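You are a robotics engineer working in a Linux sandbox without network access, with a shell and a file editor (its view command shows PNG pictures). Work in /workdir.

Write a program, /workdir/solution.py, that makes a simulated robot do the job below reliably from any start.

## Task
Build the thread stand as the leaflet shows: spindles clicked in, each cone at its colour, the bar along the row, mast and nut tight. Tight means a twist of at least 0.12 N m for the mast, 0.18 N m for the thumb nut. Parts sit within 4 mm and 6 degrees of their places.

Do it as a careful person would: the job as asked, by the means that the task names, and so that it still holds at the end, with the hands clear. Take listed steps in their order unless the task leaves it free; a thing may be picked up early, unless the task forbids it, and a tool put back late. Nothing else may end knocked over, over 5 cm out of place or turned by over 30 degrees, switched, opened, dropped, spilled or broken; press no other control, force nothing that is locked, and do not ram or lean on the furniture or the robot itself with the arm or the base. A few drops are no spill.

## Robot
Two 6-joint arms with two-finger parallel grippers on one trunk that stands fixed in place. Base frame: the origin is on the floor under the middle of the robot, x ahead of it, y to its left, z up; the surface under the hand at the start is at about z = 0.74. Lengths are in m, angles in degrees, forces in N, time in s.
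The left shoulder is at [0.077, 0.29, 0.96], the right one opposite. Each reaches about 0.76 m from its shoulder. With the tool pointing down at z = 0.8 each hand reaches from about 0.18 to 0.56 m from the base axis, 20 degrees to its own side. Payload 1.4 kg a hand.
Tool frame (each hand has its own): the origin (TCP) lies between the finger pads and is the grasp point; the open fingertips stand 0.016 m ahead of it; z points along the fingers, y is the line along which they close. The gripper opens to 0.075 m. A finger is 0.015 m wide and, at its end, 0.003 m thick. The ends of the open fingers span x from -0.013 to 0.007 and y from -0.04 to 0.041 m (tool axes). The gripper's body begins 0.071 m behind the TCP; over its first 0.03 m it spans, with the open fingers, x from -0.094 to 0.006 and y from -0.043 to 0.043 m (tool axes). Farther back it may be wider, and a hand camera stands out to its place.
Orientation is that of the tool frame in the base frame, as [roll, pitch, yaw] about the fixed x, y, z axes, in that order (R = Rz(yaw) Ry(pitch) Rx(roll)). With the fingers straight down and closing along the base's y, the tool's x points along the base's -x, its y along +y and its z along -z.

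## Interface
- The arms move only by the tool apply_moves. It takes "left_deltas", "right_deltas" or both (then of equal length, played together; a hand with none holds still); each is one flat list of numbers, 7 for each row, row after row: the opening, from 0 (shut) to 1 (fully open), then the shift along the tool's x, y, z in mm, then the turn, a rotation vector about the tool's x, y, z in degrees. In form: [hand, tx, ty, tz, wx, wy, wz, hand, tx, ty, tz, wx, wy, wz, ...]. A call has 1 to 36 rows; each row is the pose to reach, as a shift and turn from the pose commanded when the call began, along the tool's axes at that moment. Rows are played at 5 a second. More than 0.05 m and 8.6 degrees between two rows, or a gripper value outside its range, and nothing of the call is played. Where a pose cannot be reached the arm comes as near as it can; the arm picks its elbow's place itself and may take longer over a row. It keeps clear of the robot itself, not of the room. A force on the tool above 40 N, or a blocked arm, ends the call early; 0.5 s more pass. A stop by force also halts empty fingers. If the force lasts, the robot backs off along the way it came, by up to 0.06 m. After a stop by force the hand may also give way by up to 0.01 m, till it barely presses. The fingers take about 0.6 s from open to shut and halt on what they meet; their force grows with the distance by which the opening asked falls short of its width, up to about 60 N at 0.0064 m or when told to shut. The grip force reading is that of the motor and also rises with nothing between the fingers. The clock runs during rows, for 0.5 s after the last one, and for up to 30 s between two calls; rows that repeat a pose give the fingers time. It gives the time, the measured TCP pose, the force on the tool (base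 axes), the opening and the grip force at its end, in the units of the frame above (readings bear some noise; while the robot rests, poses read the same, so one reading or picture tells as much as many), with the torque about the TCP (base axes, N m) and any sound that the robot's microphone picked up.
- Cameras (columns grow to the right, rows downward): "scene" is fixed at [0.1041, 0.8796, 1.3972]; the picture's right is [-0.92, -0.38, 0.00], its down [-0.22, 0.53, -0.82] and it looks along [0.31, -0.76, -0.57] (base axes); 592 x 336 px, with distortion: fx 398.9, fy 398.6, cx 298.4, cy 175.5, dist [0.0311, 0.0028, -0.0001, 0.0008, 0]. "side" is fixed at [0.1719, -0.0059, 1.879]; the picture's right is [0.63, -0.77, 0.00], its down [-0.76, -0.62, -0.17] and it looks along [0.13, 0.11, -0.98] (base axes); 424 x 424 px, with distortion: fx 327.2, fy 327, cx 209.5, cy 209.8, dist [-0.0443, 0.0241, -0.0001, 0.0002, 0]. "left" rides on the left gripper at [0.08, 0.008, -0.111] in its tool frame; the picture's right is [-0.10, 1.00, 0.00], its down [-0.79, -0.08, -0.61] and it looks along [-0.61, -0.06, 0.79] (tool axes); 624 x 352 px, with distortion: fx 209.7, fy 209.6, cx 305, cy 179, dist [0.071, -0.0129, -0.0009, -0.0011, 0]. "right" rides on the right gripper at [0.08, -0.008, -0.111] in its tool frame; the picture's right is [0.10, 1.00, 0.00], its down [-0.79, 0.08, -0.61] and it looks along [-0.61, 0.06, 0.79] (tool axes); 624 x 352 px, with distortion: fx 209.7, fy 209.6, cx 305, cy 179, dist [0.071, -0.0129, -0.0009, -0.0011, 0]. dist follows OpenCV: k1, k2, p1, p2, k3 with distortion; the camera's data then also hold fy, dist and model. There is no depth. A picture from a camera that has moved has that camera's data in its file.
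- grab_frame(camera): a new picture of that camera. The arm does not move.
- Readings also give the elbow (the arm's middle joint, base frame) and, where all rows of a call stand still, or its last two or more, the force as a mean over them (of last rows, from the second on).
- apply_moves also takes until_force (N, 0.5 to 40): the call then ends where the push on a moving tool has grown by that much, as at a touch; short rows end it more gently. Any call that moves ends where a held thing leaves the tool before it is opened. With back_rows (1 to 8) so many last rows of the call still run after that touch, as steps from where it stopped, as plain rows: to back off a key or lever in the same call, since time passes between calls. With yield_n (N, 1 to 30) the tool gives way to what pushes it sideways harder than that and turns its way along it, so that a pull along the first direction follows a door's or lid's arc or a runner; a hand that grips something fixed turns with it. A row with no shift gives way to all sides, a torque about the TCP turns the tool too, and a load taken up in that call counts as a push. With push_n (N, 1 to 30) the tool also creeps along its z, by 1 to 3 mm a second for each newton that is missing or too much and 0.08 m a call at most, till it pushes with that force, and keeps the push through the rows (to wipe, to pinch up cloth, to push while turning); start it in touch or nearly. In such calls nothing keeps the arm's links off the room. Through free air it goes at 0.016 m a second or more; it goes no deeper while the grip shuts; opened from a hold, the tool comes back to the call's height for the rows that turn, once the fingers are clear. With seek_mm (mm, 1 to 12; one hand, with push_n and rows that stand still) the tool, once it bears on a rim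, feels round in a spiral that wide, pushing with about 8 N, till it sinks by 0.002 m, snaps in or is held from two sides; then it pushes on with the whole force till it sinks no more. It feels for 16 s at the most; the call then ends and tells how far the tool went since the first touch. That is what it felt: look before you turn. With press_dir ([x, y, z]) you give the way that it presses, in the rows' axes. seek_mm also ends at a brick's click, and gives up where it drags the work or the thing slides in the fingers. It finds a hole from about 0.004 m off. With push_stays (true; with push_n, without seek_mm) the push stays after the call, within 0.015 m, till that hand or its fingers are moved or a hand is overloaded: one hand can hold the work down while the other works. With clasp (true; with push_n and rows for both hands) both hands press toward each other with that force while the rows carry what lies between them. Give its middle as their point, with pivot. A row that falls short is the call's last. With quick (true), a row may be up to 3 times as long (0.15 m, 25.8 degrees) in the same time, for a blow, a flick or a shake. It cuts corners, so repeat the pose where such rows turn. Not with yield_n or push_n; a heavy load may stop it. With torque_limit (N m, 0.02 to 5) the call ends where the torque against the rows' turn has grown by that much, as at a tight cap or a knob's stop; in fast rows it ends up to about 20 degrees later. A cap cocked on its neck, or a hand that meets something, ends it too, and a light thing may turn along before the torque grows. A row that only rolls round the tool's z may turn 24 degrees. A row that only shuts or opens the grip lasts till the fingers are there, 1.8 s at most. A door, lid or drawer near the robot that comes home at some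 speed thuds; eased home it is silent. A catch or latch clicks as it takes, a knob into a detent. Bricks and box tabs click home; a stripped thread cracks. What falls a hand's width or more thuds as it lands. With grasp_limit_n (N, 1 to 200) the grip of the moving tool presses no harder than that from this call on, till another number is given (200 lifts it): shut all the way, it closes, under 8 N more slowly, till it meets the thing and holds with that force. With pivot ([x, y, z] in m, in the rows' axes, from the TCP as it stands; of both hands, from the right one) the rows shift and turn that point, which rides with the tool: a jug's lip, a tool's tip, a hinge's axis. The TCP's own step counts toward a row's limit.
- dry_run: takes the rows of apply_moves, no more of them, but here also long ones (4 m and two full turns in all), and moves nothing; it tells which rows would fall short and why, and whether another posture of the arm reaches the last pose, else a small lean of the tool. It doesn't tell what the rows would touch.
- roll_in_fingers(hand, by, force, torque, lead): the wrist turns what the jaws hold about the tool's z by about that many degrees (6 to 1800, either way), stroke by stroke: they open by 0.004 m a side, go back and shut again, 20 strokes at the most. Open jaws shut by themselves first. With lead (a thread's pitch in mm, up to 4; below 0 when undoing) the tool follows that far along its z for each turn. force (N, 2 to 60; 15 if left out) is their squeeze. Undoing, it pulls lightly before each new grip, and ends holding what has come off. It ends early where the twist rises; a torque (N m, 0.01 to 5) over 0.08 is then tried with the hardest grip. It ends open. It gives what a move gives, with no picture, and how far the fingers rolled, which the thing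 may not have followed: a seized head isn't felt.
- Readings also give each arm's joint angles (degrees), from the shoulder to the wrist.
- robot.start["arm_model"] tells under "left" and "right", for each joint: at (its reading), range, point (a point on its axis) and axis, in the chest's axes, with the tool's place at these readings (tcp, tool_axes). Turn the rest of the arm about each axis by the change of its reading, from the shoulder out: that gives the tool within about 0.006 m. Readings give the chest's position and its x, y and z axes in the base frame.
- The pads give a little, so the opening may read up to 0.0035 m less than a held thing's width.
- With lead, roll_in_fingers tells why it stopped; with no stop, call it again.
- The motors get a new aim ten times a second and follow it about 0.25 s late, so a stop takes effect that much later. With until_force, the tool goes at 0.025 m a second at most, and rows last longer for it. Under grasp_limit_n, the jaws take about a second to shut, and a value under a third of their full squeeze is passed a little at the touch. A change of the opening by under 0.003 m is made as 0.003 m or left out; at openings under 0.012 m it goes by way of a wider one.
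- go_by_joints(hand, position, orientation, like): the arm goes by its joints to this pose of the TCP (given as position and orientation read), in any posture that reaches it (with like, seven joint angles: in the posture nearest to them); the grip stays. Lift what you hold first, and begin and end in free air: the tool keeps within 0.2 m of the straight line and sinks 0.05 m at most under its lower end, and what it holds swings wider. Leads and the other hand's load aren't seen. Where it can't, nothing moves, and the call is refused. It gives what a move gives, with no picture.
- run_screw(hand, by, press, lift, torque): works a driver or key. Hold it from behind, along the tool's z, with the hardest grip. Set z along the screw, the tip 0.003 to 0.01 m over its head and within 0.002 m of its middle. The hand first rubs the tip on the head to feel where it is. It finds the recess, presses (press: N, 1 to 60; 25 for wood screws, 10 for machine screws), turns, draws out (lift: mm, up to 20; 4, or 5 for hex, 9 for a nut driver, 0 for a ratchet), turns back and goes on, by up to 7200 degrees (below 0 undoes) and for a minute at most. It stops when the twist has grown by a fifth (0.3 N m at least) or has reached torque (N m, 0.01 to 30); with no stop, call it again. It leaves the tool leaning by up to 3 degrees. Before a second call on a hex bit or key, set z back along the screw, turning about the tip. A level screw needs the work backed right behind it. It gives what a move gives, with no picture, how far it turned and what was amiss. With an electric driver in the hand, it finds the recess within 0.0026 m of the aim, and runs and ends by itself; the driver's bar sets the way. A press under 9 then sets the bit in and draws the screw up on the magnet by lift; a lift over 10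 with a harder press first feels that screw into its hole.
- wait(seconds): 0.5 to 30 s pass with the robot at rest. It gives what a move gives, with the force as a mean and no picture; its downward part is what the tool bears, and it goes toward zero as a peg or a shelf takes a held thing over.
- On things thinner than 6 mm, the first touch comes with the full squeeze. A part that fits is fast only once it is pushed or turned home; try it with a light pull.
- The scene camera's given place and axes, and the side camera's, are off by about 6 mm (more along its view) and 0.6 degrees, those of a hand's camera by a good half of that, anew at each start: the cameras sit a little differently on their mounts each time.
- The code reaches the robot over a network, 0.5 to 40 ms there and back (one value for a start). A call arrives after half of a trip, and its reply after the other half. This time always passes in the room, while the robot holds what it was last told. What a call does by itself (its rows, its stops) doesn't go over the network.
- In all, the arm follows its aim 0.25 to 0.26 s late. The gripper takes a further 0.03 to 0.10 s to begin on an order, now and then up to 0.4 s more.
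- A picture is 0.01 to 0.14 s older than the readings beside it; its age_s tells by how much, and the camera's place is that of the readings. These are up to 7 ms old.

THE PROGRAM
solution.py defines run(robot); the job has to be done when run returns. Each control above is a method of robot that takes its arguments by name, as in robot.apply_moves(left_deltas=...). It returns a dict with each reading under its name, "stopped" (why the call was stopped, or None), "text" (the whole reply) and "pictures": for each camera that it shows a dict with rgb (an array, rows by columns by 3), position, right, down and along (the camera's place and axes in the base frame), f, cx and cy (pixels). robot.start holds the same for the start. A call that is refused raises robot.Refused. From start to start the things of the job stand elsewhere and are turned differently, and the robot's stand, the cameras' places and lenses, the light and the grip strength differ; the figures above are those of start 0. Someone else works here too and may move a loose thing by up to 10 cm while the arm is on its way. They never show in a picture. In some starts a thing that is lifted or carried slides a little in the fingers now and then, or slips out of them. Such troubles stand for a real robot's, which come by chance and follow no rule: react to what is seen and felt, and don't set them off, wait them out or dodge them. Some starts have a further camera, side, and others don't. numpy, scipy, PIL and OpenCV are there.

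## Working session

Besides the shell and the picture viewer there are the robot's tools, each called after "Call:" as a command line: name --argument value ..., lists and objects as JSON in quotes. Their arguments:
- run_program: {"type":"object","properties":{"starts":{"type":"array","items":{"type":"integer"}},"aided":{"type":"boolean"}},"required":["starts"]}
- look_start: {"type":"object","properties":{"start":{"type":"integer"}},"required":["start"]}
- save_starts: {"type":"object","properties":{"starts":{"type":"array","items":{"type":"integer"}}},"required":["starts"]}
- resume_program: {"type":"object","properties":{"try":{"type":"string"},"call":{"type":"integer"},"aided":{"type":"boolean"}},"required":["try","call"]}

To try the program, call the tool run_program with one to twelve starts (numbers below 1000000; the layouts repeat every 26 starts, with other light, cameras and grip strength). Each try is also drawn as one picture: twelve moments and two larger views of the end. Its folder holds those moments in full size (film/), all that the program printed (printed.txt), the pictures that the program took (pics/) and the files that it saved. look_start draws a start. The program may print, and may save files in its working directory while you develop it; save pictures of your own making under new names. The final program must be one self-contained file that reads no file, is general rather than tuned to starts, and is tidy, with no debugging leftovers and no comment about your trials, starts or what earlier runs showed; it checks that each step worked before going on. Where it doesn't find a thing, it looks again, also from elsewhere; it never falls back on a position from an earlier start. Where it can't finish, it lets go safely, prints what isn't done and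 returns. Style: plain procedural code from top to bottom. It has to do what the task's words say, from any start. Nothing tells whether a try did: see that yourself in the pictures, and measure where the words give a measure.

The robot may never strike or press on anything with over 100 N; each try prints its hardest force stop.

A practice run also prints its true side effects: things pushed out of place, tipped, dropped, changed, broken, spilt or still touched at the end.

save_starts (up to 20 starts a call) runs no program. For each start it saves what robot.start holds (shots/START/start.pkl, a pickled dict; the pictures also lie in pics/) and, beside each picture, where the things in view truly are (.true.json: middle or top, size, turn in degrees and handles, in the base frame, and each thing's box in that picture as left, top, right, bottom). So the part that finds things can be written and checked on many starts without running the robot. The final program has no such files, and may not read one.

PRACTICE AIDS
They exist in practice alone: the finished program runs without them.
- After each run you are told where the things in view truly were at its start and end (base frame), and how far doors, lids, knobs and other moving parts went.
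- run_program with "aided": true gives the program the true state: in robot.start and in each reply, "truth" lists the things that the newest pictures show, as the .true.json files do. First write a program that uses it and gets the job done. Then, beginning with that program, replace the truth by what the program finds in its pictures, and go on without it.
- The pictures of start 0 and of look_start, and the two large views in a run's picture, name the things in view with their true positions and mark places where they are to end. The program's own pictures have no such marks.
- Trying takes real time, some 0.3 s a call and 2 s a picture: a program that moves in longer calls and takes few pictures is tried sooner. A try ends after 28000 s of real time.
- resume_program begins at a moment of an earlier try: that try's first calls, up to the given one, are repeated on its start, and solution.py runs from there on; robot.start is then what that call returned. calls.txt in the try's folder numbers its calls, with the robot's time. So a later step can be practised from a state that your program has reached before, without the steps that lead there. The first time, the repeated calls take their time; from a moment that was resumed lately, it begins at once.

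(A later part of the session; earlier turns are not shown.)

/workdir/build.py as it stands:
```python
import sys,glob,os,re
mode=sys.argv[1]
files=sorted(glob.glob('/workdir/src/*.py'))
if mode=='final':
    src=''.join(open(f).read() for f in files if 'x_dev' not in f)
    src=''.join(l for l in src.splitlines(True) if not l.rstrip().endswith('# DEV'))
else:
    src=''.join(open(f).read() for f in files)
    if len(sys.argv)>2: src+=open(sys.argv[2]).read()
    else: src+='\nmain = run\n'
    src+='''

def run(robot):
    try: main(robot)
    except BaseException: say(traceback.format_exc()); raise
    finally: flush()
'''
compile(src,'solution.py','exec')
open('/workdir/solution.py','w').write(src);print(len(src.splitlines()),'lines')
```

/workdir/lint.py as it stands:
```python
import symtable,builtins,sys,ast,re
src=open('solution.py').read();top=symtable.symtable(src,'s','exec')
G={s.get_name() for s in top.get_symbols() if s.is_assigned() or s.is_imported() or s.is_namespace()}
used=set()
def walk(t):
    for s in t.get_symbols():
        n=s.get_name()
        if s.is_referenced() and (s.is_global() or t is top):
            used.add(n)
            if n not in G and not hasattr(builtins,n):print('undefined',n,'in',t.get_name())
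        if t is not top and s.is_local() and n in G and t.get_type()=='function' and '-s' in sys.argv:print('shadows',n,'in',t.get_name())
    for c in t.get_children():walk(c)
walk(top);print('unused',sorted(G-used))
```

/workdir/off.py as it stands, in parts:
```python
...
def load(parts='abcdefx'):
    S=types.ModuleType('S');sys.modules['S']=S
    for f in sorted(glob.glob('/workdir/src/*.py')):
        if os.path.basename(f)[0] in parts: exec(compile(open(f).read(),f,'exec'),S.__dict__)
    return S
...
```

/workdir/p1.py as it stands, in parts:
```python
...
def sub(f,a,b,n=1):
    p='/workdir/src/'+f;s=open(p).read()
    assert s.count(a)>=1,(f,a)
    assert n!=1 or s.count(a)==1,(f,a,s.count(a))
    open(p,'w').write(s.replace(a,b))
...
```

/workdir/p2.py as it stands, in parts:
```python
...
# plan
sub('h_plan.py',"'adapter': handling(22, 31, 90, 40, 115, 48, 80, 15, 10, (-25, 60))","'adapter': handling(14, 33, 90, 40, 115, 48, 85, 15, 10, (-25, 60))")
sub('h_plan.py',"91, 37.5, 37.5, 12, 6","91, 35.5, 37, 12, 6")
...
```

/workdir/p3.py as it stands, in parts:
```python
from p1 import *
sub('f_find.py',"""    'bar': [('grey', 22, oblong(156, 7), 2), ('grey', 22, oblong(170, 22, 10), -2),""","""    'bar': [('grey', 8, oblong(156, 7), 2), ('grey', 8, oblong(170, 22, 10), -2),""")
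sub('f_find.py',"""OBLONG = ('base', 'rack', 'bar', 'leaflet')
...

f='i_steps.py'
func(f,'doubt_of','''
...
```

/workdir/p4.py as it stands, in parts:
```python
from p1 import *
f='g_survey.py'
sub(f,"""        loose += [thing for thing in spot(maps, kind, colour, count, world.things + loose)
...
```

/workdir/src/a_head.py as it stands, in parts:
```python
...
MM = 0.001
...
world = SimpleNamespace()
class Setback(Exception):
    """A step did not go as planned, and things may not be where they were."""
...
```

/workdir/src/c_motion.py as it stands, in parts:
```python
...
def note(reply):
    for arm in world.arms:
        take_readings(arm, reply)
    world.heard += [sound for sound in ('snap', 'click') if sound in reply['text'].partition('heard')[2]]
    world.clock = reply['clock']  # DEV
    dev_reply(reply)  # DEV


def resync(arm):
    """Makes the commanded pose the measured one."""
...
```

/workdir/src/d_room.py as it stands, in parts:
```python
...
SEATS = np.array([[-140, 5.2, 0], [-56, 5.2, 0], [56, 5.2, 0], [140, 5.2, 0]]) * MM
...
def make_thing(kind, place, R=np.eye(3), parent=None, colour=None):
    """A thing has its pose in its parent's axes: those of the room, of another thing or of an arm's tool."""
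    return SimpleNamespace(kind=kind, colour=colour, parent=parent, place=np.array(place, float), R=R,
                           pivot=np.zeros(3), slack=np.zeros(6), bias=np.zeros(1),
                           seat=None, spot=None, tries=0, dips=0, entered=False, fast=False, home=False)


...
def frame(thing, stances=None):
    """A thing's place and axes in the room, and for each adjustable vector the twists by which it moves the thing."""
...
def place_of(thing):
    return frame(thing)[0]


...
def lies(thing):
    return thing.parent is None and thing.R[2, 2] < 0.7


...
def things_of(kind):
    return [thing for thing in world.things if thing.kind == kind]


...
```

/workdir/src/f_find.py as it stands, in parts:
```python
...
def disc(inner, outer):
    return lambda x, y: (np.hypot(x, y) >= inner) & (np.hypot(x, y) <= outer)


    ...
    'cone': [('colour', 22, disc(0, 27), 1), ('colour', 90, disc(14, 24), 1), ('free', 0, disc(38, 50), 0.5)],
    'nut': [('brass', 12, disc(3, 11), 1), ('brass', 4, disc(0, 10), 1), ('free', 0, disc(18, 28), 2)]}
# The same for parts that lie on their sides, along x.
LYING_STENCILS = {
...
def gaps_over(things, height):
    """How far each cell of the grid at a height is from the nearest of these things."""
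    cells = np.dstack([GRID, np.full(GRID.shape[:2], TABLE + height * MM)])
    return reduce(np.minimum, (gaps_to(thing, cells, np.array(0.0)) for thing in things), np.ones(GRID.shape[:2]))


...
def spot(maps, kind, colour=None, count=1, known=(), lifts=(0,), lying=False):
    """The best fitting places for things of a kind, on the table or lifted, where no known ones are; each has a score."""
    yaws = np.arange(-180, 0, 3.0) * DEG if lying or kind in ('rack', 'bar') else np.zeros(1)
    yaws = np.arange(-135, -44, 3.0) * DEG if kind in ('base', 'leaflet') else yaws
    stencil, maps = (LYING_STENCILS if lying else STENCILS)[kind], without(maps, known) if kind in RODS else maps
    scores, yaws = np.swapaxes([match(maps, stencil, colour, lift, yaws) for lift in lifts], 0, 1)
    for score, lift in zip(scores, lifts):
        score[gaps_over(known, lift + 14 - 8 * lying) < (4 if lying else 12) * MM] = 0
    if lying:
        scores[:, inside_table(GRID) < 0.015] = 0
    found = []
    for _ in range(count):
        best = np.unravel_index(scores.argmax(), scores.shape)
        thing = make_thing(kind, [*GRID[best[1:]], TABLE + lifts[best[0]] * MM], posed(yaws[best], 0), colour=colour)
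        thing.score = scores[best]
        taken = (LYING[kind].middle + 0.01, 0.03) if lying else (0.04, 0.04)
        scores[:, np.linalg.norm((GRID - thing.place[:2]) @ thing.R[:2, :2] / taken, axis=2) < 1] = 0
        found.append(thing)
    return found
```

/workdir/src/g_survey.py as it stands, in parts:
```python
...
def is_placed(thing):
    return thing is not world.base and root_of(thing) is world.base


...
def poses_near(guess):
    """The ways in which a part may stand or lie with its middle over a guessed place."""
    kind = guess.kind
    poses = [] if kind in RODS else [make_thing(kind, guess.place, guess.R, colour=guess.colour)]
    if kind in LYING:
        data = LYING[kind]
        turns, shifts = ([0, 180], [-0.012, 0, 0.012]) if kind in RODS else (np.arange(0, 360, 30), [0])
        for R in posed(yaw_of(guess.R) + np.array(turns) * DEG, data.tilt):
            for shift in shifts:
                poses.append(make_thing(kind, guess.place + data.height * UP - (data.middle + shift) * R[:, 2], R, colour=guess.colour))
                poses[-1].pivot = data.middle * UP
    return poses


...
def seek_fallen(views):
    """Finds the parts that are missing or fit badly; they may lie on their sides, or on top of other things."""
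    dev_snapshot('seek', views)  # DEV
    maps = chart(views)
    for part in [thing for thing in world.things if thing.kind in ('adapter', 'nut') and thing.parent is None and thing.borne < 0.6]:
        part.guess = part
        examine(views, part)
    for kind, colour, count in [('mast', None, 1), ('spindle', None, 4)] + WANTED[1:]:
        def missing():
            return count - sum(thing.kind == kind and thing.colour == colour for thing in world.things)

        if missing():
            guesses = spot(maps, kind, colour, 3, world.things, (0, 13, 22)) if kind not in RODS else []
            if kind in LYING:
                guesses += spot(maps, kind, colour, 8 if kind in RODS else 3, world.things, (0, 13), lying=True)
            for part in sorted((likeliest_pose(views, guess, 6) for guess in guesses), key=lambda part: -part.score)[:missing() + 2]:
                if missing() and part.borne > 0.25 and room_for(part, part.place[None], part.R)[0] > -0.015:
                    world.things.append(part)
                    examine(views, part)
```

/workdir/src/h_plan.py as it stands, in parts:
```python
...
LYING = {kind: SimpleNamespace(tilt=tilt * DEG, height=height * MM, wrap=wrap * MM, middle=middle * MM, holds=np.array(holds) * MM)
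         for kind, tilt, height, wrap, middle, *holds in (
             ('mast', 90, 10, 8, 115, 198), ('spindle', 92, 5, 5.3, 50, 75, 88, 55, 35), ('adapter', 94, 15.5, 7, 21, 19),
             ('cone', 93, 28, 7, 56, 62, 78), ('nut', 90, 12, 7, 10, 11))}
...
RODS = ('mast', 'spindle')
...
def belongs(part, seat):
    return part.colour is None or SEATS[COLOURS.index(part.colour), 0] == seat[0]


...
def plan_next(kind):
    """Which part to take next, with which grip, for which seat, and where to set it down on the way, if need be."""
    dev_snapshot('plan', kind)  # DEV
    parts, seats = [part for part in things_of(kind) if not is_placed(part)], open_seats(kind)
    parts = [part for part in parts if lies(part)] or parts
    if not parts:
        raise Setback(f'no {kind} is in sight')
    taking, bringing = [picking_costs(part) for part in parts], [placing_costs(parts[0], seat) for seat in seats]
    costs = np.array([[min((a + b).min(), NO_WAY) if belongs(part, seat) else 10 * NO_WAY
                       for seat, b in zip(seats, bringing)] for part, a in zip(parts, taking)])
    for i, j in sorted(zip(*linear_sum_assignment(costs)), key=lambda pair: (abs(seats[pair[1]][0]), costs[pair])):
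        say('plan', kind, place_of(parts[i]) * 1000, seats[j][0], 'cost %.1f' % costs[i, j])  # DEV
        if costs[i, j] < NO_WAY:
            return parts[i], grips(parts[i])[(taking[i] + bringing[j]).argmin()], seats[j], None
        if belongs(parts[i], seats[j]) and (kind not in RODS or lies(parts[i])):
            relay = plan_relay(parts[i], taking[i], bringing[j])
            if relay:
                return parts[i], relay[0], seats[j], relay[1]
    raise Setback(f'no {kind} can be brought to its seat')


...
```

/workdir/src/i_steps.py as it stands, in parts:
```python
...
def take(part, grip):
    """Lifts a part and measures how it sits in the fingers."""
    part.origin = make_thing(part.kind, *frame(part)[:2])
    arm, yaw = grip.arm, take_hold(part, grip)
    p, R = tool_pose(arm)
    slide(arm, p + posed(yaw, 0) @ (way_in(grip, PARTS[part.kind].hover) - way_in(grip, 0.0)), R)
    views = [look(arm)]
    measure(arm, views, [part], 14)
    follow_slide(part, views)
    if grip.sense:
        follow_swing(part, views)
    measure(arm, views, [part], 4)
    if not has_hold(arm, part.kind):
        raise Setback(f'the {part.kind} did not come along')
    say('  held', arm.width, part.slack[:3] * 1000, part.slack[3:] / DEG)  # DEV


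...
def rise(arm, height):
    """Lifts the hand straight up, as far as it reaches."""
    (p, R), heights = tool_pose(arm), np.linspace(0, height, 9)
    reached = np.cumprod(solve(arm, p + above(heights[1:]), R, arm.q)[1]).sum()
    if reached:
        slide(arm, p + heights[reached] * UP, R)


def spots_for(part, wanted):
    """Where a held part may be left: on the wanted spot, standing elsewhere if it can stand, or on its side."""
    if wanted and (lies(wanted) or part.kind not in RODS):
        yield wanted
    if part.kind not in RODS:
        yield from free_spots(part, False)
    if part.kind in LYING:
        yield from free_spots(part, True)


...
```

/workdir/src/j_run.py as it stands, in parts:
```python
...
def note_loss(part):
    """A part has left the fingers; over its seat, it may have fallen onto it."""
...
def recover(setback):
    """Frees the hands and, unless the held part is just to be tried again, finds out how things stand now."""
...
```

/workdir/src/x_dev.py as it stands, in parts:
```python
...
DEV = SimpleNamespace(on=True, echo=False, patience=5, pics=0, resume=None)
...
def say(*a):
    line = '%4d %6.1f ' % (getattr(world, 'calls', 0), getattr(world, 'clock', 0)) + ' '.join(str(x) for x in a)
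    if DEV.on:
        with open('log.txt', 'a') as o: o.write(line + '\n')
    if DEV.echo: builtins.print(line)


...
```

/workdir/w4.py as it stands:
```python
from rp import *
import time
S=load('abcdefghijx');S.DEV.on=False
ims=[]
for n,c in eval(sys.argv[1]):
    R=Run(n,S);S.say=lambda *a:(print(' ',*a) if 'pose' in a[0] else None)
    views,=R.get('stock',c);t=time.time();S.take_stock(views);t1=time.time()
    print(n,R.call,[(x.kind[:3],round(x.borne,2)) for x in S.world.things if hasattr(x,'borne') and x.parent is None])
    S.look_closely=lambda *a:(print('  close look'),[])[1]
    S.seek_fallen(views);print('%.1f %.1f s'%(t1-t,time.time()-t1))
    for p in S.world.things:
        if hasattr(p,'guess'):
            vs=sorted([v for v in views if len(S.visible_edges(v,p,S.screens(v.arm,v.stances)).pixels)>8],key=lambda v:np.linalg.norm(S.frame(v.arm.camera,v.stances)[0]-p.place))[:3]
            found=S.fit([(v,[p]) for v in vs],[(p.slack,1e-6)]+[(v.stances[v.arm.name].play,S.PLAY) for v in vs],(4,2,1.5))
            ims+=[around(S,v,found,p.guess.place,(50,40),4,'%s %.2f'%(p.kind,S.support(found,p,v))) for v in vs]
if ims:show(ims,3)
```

```bash
cd /workdir; cat p1.py; cp -r src old/src_049; cat > p5.py <<'E'
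from p1 import *
sub('f_find.py',"""    'nut': [('brass', 12, disc(3, 11), 1), ('brass', 4, disc(0, 10), 1), ('free', 0, disc(18, 28), 2)]}
""","""    'nut': [('brass', 12, disc(3, 11), 1), ('brass', 4, disc(0, 10), 1), ('free', 0, disc(18, 28), 2)],
    'spindle': [('thin', z, disc(0, 3), 1) for z in (8, 14, 35, 60, 85)] + [('thin', 50, disc(12, 22), -1)],
    'mast': [('thin', z, disc(0, 4), 1) for z in (14, 50, 85, 120, 160)] + [('thin', 85, disc(15, 25), -1)]}
""")
sub('f_find.py',"""        score[gaps_over(known, lift + 14 - 8 * lying) < (4 if lying else 12) * MM] = 0
    if lying:
""","""        score[gaps_over(known, lift + 14 - 8 * lying) < (4 if lying else 12) * MM] = 0
        if lift and kind != 'bar':
            score[gaps_over([thing for thing in known if thing.kind in ('base', 'rack')], lift) > 0.015] = 0
    if lying or kind in RODS:
""")
sub('g_survey.py',"""    poses = [] if kind in RODS else [make_thing(kind, guess.place, guess.R, colour=guess.colour)]
    if kind in LYING:
""","""    poses = [make_thing(kind, guess.place, guess.R, colour=guess.colour)]
    if kind in LYING:
""")
sub('g_survey.py',"""            guesses = spot(maps, kind, colour, 3, world.things, (0, 13, 22)) if kind not in RODS else []
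            if kind in LYING:
                guesses += spot(maps, kind, colour, 8 if kind in RODS else 3, world.things, (0, 13), lying=True)
""","""            guesses = spot(maps, kind, colour, 3, world.things, (0, 13, 22))
            if kind in LYING:
                guesses += spot(maps, kind, colour, 6 if kind in RODS else 3, world.things, (0, 13), lying=True)
""")
sub('h_plan.py',"if belongs(parts[i], seats[j]) and (kind not in RODS or lies(parts[i])):","if belongs(parts[i], seats[j]):")
sub('i_steps.py',"    part.origin = make_thing(part.kind, *frame(part)[:2])\n","    part.origin = None if part.parent else make_thing(part.kind, *frame(part)[:2])\n")
sub('i_steps.py',"""    if wanted and (lies(wanted) or part.kind not in RODS):
        yield wanted
    if part.kind not in RODS:
""","""    if wanted:
        yield wanted
    if part.kind != 'mast':
""")
E
python3 p5.py; export OMP_NUM_THREADS=1 OPENBLAS_NUM_THREADS=1; python3 w4.py "[('049_start0',112),('049_start3',122),('049_start4',110)]" | cut -c1-200
```

```text
import re
def sub(f,a,b,n=1):
    p='/workdir/src/'+f;s=open(p).read()
    assert s.count(a)>=1,(f,a)
    assert n!=1 or s.count(a)==1,(f,a,s.count(a))
    open(p,'w').write(s.replace(a,b))
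def func(f,name,new):
    p='/workdir/src/'+f;s=open(p).read()
    m=re.search(r'^def %s\(.*?(?=\n\n\n|\n*\Z)'%name,s,re.S|re.M);assert m,(f,name)
    if new is None: s=s[:m.start()].rstrip('\n')+s[m.end():]
    else: s=s[:m.start()]+new.strip('\n')+s[m.end():]
    open(p,'w').write(s)
049_start0 112 [('rac', np.float64(0.95)), ('bar', np.float64(0.91)), ('con', np.float64(0.93)), ('con', np.float64(0.93)), ('con', np.float64(0.53)), ('con', np.float64(0.74)), ('dis', np.float64(0.9
     pose spindle [480.   0. 740.] stencil 0.77 stands [477.62   0.35 740.  ] [ 0. -0.  1.] borne 0.77 35.9(S0) 28.5(S0) -3.4(L5) -4.9(L178)
     pose spindle [636. 207. 740.] stencil 0.66 lies [696.91 211.45 747.05] [-0.97 -0.23 -0.03] borne 0.34 -1.2(L-166) -4.0(L-168) -7.8(S0) -13.6(S0)
     pose spindle [624. -42. 740.] stencil 0.58 stands [617.84 -42.24 740.  ] [-0. -0.  1.] borne 0.40 2.0(S-0) 1.8(L11) 1.4(L2) 0.9(L1)
     pose spindle [375.  45. 753.] stencil 0.56 lies [371.15  85.07 759.19] [ 0.05 -1.   -0.03] borne 0.25 -6.0(L-87) -7.3(L91) -9.1(L93) -11.3(L88)
     pose spindle [375. 105. 753.] stencil 0.53 lies [373.02 141.87 759.15] [ 0.05 -1.   -0.03] borne 0.25 -5.3(L-87) -10.0(L92) -10.9(L-92) -12.0(L-85)
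     pose spindle [339. -21. 753.] stencil 0.40 lies [335.74 -81.91 759.38] [-0.09  1.   -0.04] borne 0.42 4.3(L95) 3.8(L-90) -3.3(L-88) -3.7(L90)
     pose spindle [336. 168. 753.] stencil 0.40 lies [324.42 209.91 758.54] [ 0.11 -0.99 -0.03] borne 0.42 4.9(L-83) 3.1(L-88) 0.2(L94) -0.2(L91)
     pose spindle [639. 411. 740.] stencil 0.38 lies [612.63 363.67 746.19] [ 0.43  0.9  -0.04] borne 0.25 -4.5(L64) -4.8(L71) -5.0(L56) -5.1(L-108)
     pose spindle [264. -30. 740.] stencil 0.34 lies [245.07  29.73 746.51] [ 0.39 -0.92 -0.03] borne 0.34 -0.5(L-67) -2.4(L-67) -3.8(L109) -6.4(L-71)
  close look
  close look
     pose spindle [477.62   0.35 740.  ] stencil 0.00 stands [477.22   0.34 740.  ] [ 0. -0.  1.] borne 0.77 36.1(S0) 29.3(S0) 1.4(L9) -1.2(L179)
8.7 15.6 s
049_start3 122 [('rac', np.float64(0.96)), ('bar', np.float64(0.89)), ('con', np.float64(0.86)), ('con', np.float64(0.93)), ('con', np.float64(0.43)), ('con', np.float64(0.52)), ('dis', np.float64(0.9
     pose spindle [438. 246. 740.] stencil 0.94 stands [437.33 246.19 740.  ] [ 0. -0.  1.] borne 0.85 39.4(S0) 29.6(S0) -12.1(L161) -17.8(L157)
     pose spindle [585. 168. 740.] stencil 0.76 lies [643.47 170.05 747.19] [-1.   -0.02 -0.03] borne 0.43 3.9(L-179) 3.6(L5) 2.0(L-6) 1.9(S0)
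     pose spindle [360. 282. 740.] stencil 0.57 lies [295.49 288.18 746.91] [ 1.    0.01 -0.04] borne 0.27 -2.4(L1) -3.6(L-0) -4.8(L6) -5.1(S-0)
     pose spindle [342.  39. 753.] stencil 0.53 lies [345.82  -8.83 759.69] [-0.05  1.   -0.04] borne 0.27 -4.5(L93) -4.7(L-88) -8.9(L90) -10.1(L99)
     pose spindle [342. -21. 753.] stencil 0.51 lies [336.94  25.29 759.53] [ 0.08 -1.   -0.04] borne 0.21 -10.4(L-86) -10.6(L-89) -11.0(L89) -11.7(L91)
     pose spindle [306. 111. 753.] stencil 0.41 lies [295.51 169.42 756.27] [ 0.02 -1.   -0.05] borne 0.48 -0.5(L-89) -1.3(L-89) -4.5(L-85) -7.4(L94)
     pose spindle [303. -75. 753.] stencil 0.41 lies [295.79 -11.45 759.02] [ 0.01 -1.   -0.03] borne 0.50 11.3(L-89) 2.3(L89) 0.7(L-89) -1.4(L92)
     pose spindle [ 165. -576.  740.] stencil 0.39 lies [ 127.99 -575.98  746.34] [ 1.   -0.08 -0.04] borne 0.70 17.8(L-5) 17.3(L-177) 12.1(L-7) 10.6(L-178)
     pose spindle [582. 159. 740.] stencil 0.39 stands [576.88 160.02 740.  ] [-0.  0.  1.] borne 0.34 -0.7(S-120) -4.6(L52) -5.0(L-125) -5.8(L47)
  close look
  close look
     pose spindle [437.33 246.19 740.  ] stencil 0.00 stands [437.23 246.19 740.  ] [ 0. -0.  1.] borne 0.85 39.4(S0) 29.6(S0) -9.8(L2) -9.9(L-176)
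8.2 16.4 s
049_start4 115 [('rac', np.float64(0.95)), ('bar', np.float64(0.97)), ('con', np.float64(0.9)), ('con', np.float64(0.91)), ('con', np.float64(0.54)), ('con', np.float64(0.76)), ('dis', np.float64(0.96
     pose spindle [657. 207. 740.] stencil 0.73 stands [667.21 206.22 743.64] [-0.2  -0.02  0.98] borne 0.40 -5.5(S-0) -6.1(L-170) -6.8(L154) -8.9(S0)
     pose spindle [651.  75. 740.] stencil 0.71 lies [713.88  81.69 747.03] [-0.97 -0.22 -0.03] borne 0.30 -5.3(L-167) -9.5(S-0) -12.8(S-0) -12.9(L-7)
     pose spindle [654. 165. 740.] stencil 0.60 lies [710.54 161.42 746.94] [-0.98  0.21 -0.03] borne 0.28 -6.6(L168) -7.1(S-0) -11.1(L173) -12.5(L158)
     pose spindle [462. 294. 740.] stencil 0.70 lies [441.18 336.33 743.68] [ 0.46 -0.89 -0.03] borne 0.77 29.6(L-62) 28.6(L-61) 20.6(L117) 16.0(L-62)
     pose spindle [396. 141. 753.] stencil 0.56 lies [395.22 103.08 758.68] [-0.04  1.   -0.03] borne 0.27 -6.7(L92) -7.4(L91) -8.4(L-84) -11.9(L85)
     pose spindle [399.  81. 753.] stencil 0.56 lies [393.93 119.71 759.02] [ 0.09 -1.   -0.03] borne 0.27 -5.8(L-85) -9.2(L93) -11.4(L-87) -11.7(L93)
     pose spindle [663. 276. 740.] stencil 0.48 lies [663.37 318.89 747.02] [ 0.04 -1.   -0.03] borne 0.51 6.9(L-87) 0.1(L-92) -1.8(L86) -3.1(L85)
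     pose spindle [366.  15. 753.] stencil 0.42 lies [364.94 -45.8  760.64] [-0.07  1.   -0.03] borne 0.38 2.0(L94) -1.6(L92) -3.0(L-86) -3.1(L-90)
     pose spindle [357. 204. 753.] stencil 0.41 lies [350.43 245.22 760.53] [ 0.07 -1.   -0.04] borne 0.33 -2.7(L-86) -5.7(L-86) -7.5(L-88) -9.4(L100)
  close look
  close look
     pose spindle [464.28 292.02 740.  ] stencil 0.00 lies [440.19 335.44 746.23] [ 0.47 -0.88 -0.03] borne 0.76 36.6(L-62) 35.1(L-62) 35.0(L115) 33.1(L115)
8.3 16.0 s
```

```bash
cd /workdir; for d in runs/04[0-8]*/ runs/03*/; do [ -f $d/log.txt ] || continue; awk -v d=$d '/TAKE|TIGHTEN/{k=$3" "$4} /PRINT setback/{ $1=$1; print d, "["k"]", substr($0,1,130)}' $d/log.txt; done | grep -E "left the|did not come|slip" | cut -c1-190 | head -50
```

```text
runs/046_start1/ [TAKE cone] 743 1648.9 PRINT setback: stopped in row 12 (left hand): the held thing left the tool; the commanded pose is now the measured one
runs/046_start1/ [TAKE nut] 1035 2287.2 PRINT setback: stopped in row 27 (right hand): the held thing left the tool; the commanded pose is now the measured on
runs/046_start15/ [TAKE dish] 484 1025.8 PRINT setback: stopped in row 18 (left hand): the held thing left the tool; the commanded pose is now the measured one
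runs/046_start15/ [TAKE cone] 956 2035.9 PRINT setback: stopped in row 11 (left hand): the held thing left the tool; the commanded pose is now the measured one
runs/046_start15/ [TAKE bar] 1137 2454.4 PRINT setback: stopped in row 6 (right hand): the held thing left the tool; the commanded pose is now the measured one
runs/046_start19/ [TAKE spindle] 357 813.6 PRINT setback: stopped in row 20 (left hand): the held thing left the tool; the commanded pose is now the measured one
runs/046_start2/ [TAKE adapter] 834 1689.4 PRINT setback: stopped in row 3 (left hand): the held thing left the tool; the commanded pose is now the measured one
runs/046_start21/ [TAKE cone] 951 1893.4 PRINT setback: stopped in row 10 (left hand): the held thing left the tool; the commanded pose is now the measured one
runs/048_start45/ [TAKE cone] 883 2194.5 PRINT setback: stopped in row 12 (left hand): the held thing left the tool; the commanded pose is now the measured one
runs/048_start50/ [TAKE cone] 895 2053.8 PRINT setback: stopped in row 14 (left hand): the held thing left the tool; the commanded pose is now the measured one
```

```bash
cd /workdir; cat > m_fall.py <<'E'

START = int(os.getcwd().rpartition('start')[2])
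RNG = np.random.default_rng(START + 1000 * SALT)
SEAT = int(RNG.integers(4))
DROP = {k: RNG.uniform() < 0.2 for k in KINDS}
DEV.patience = 3
_move_through, _open_seats, _slide, _run = move_through, open_seats, slide, run
ARMED = []


def open_seats(kind):
    return [s for s in _open_seats(kind) if s[0] in (0, SEATS[SEAT, 0])]


def undone():
    return [kind for kind in ORDER if open_seats(kind) or not all(t.home for t in things_of(kind) if is_placed(t))]


class Wrapped:
    def __init__(s, r): s.r = r
    def __getattr__(s, n): return getattr(s.r, n)
    def apply_moves(s, **k):
        if not ARMED: return s.r.apply_moves(**k)
        arm = ARMED.pop(); key = arm.name + '_deltas'
        rows = np.array(k[key]).reshape(-1, 7); n = len(rows)
        at = int(RNG.integers(min(4, n - 1), max(n - 5, 5)))
        rows[at:, 0] = min(1, (arm.width + 0.009) / 0.075)
        rows = rows[:at + 3]; rows = np.vstack([rows, rows[-1], rows[-1]])
        reply = s.r.apply_moves(**{key: rows.ravel().tolist()})
        note(reply)
        say('DROP', arm.load.kind, 'row', at, n, place_of(arm.load) * 1000)
        arm.aim = arm.q.copy(); resync(arm)
        load, arm.load = arm.load, None
        arm.opening = min(0.075, arm.width + 0.003)
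        try: rise(arm, 0.03)
        finally: arm.load = load
        arm.width = 0.0; arm.opening = 0
        load.seat = load.seat
        note_loss(load)
        raise Setback('dev drop')


def move_through(arm, postures):
    part = arm.load
    if part and part.kind in DROP and part.tries == 1 and not part.spot:
        DROP.pop(part.kind); ARMED.append(arm)
    return _move_through(arm, postures)


def slide(arm, *a, **k):
    part = arm.load
    if part and DROP.get(part.kind) and part.tries == 0 and not part.spot:
        DROP.pop(part.kind); ARMED.append(arm)
    return _slide(arm, *a, **k)


def main(robot):
    global ORDER, set_up
    robot = Wrapped(robot)
    _run(robot)
    if undone():
        failed = undone()[0]; say('FAILED', failed)
        tall = ('mast', 'bar', 'nut')
        ORDER = [k for k in ORDER if (k in tall) != (failed in tall)]
        set_up = lambda r: None; world.setbacks = 0
        if undone():
            recover(Setback('go on')); _run(robot)
            if undone(): say('FAILED', undone()[0])
E
(echo; echo "SALT = 1; KINDS = list(ORDER)"; cat m_fall.py) > m_tmp.py; python3 build.py dev m_tmp.py; python3 lint.py
```

```text
2345 lines
unused ['finger']
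```

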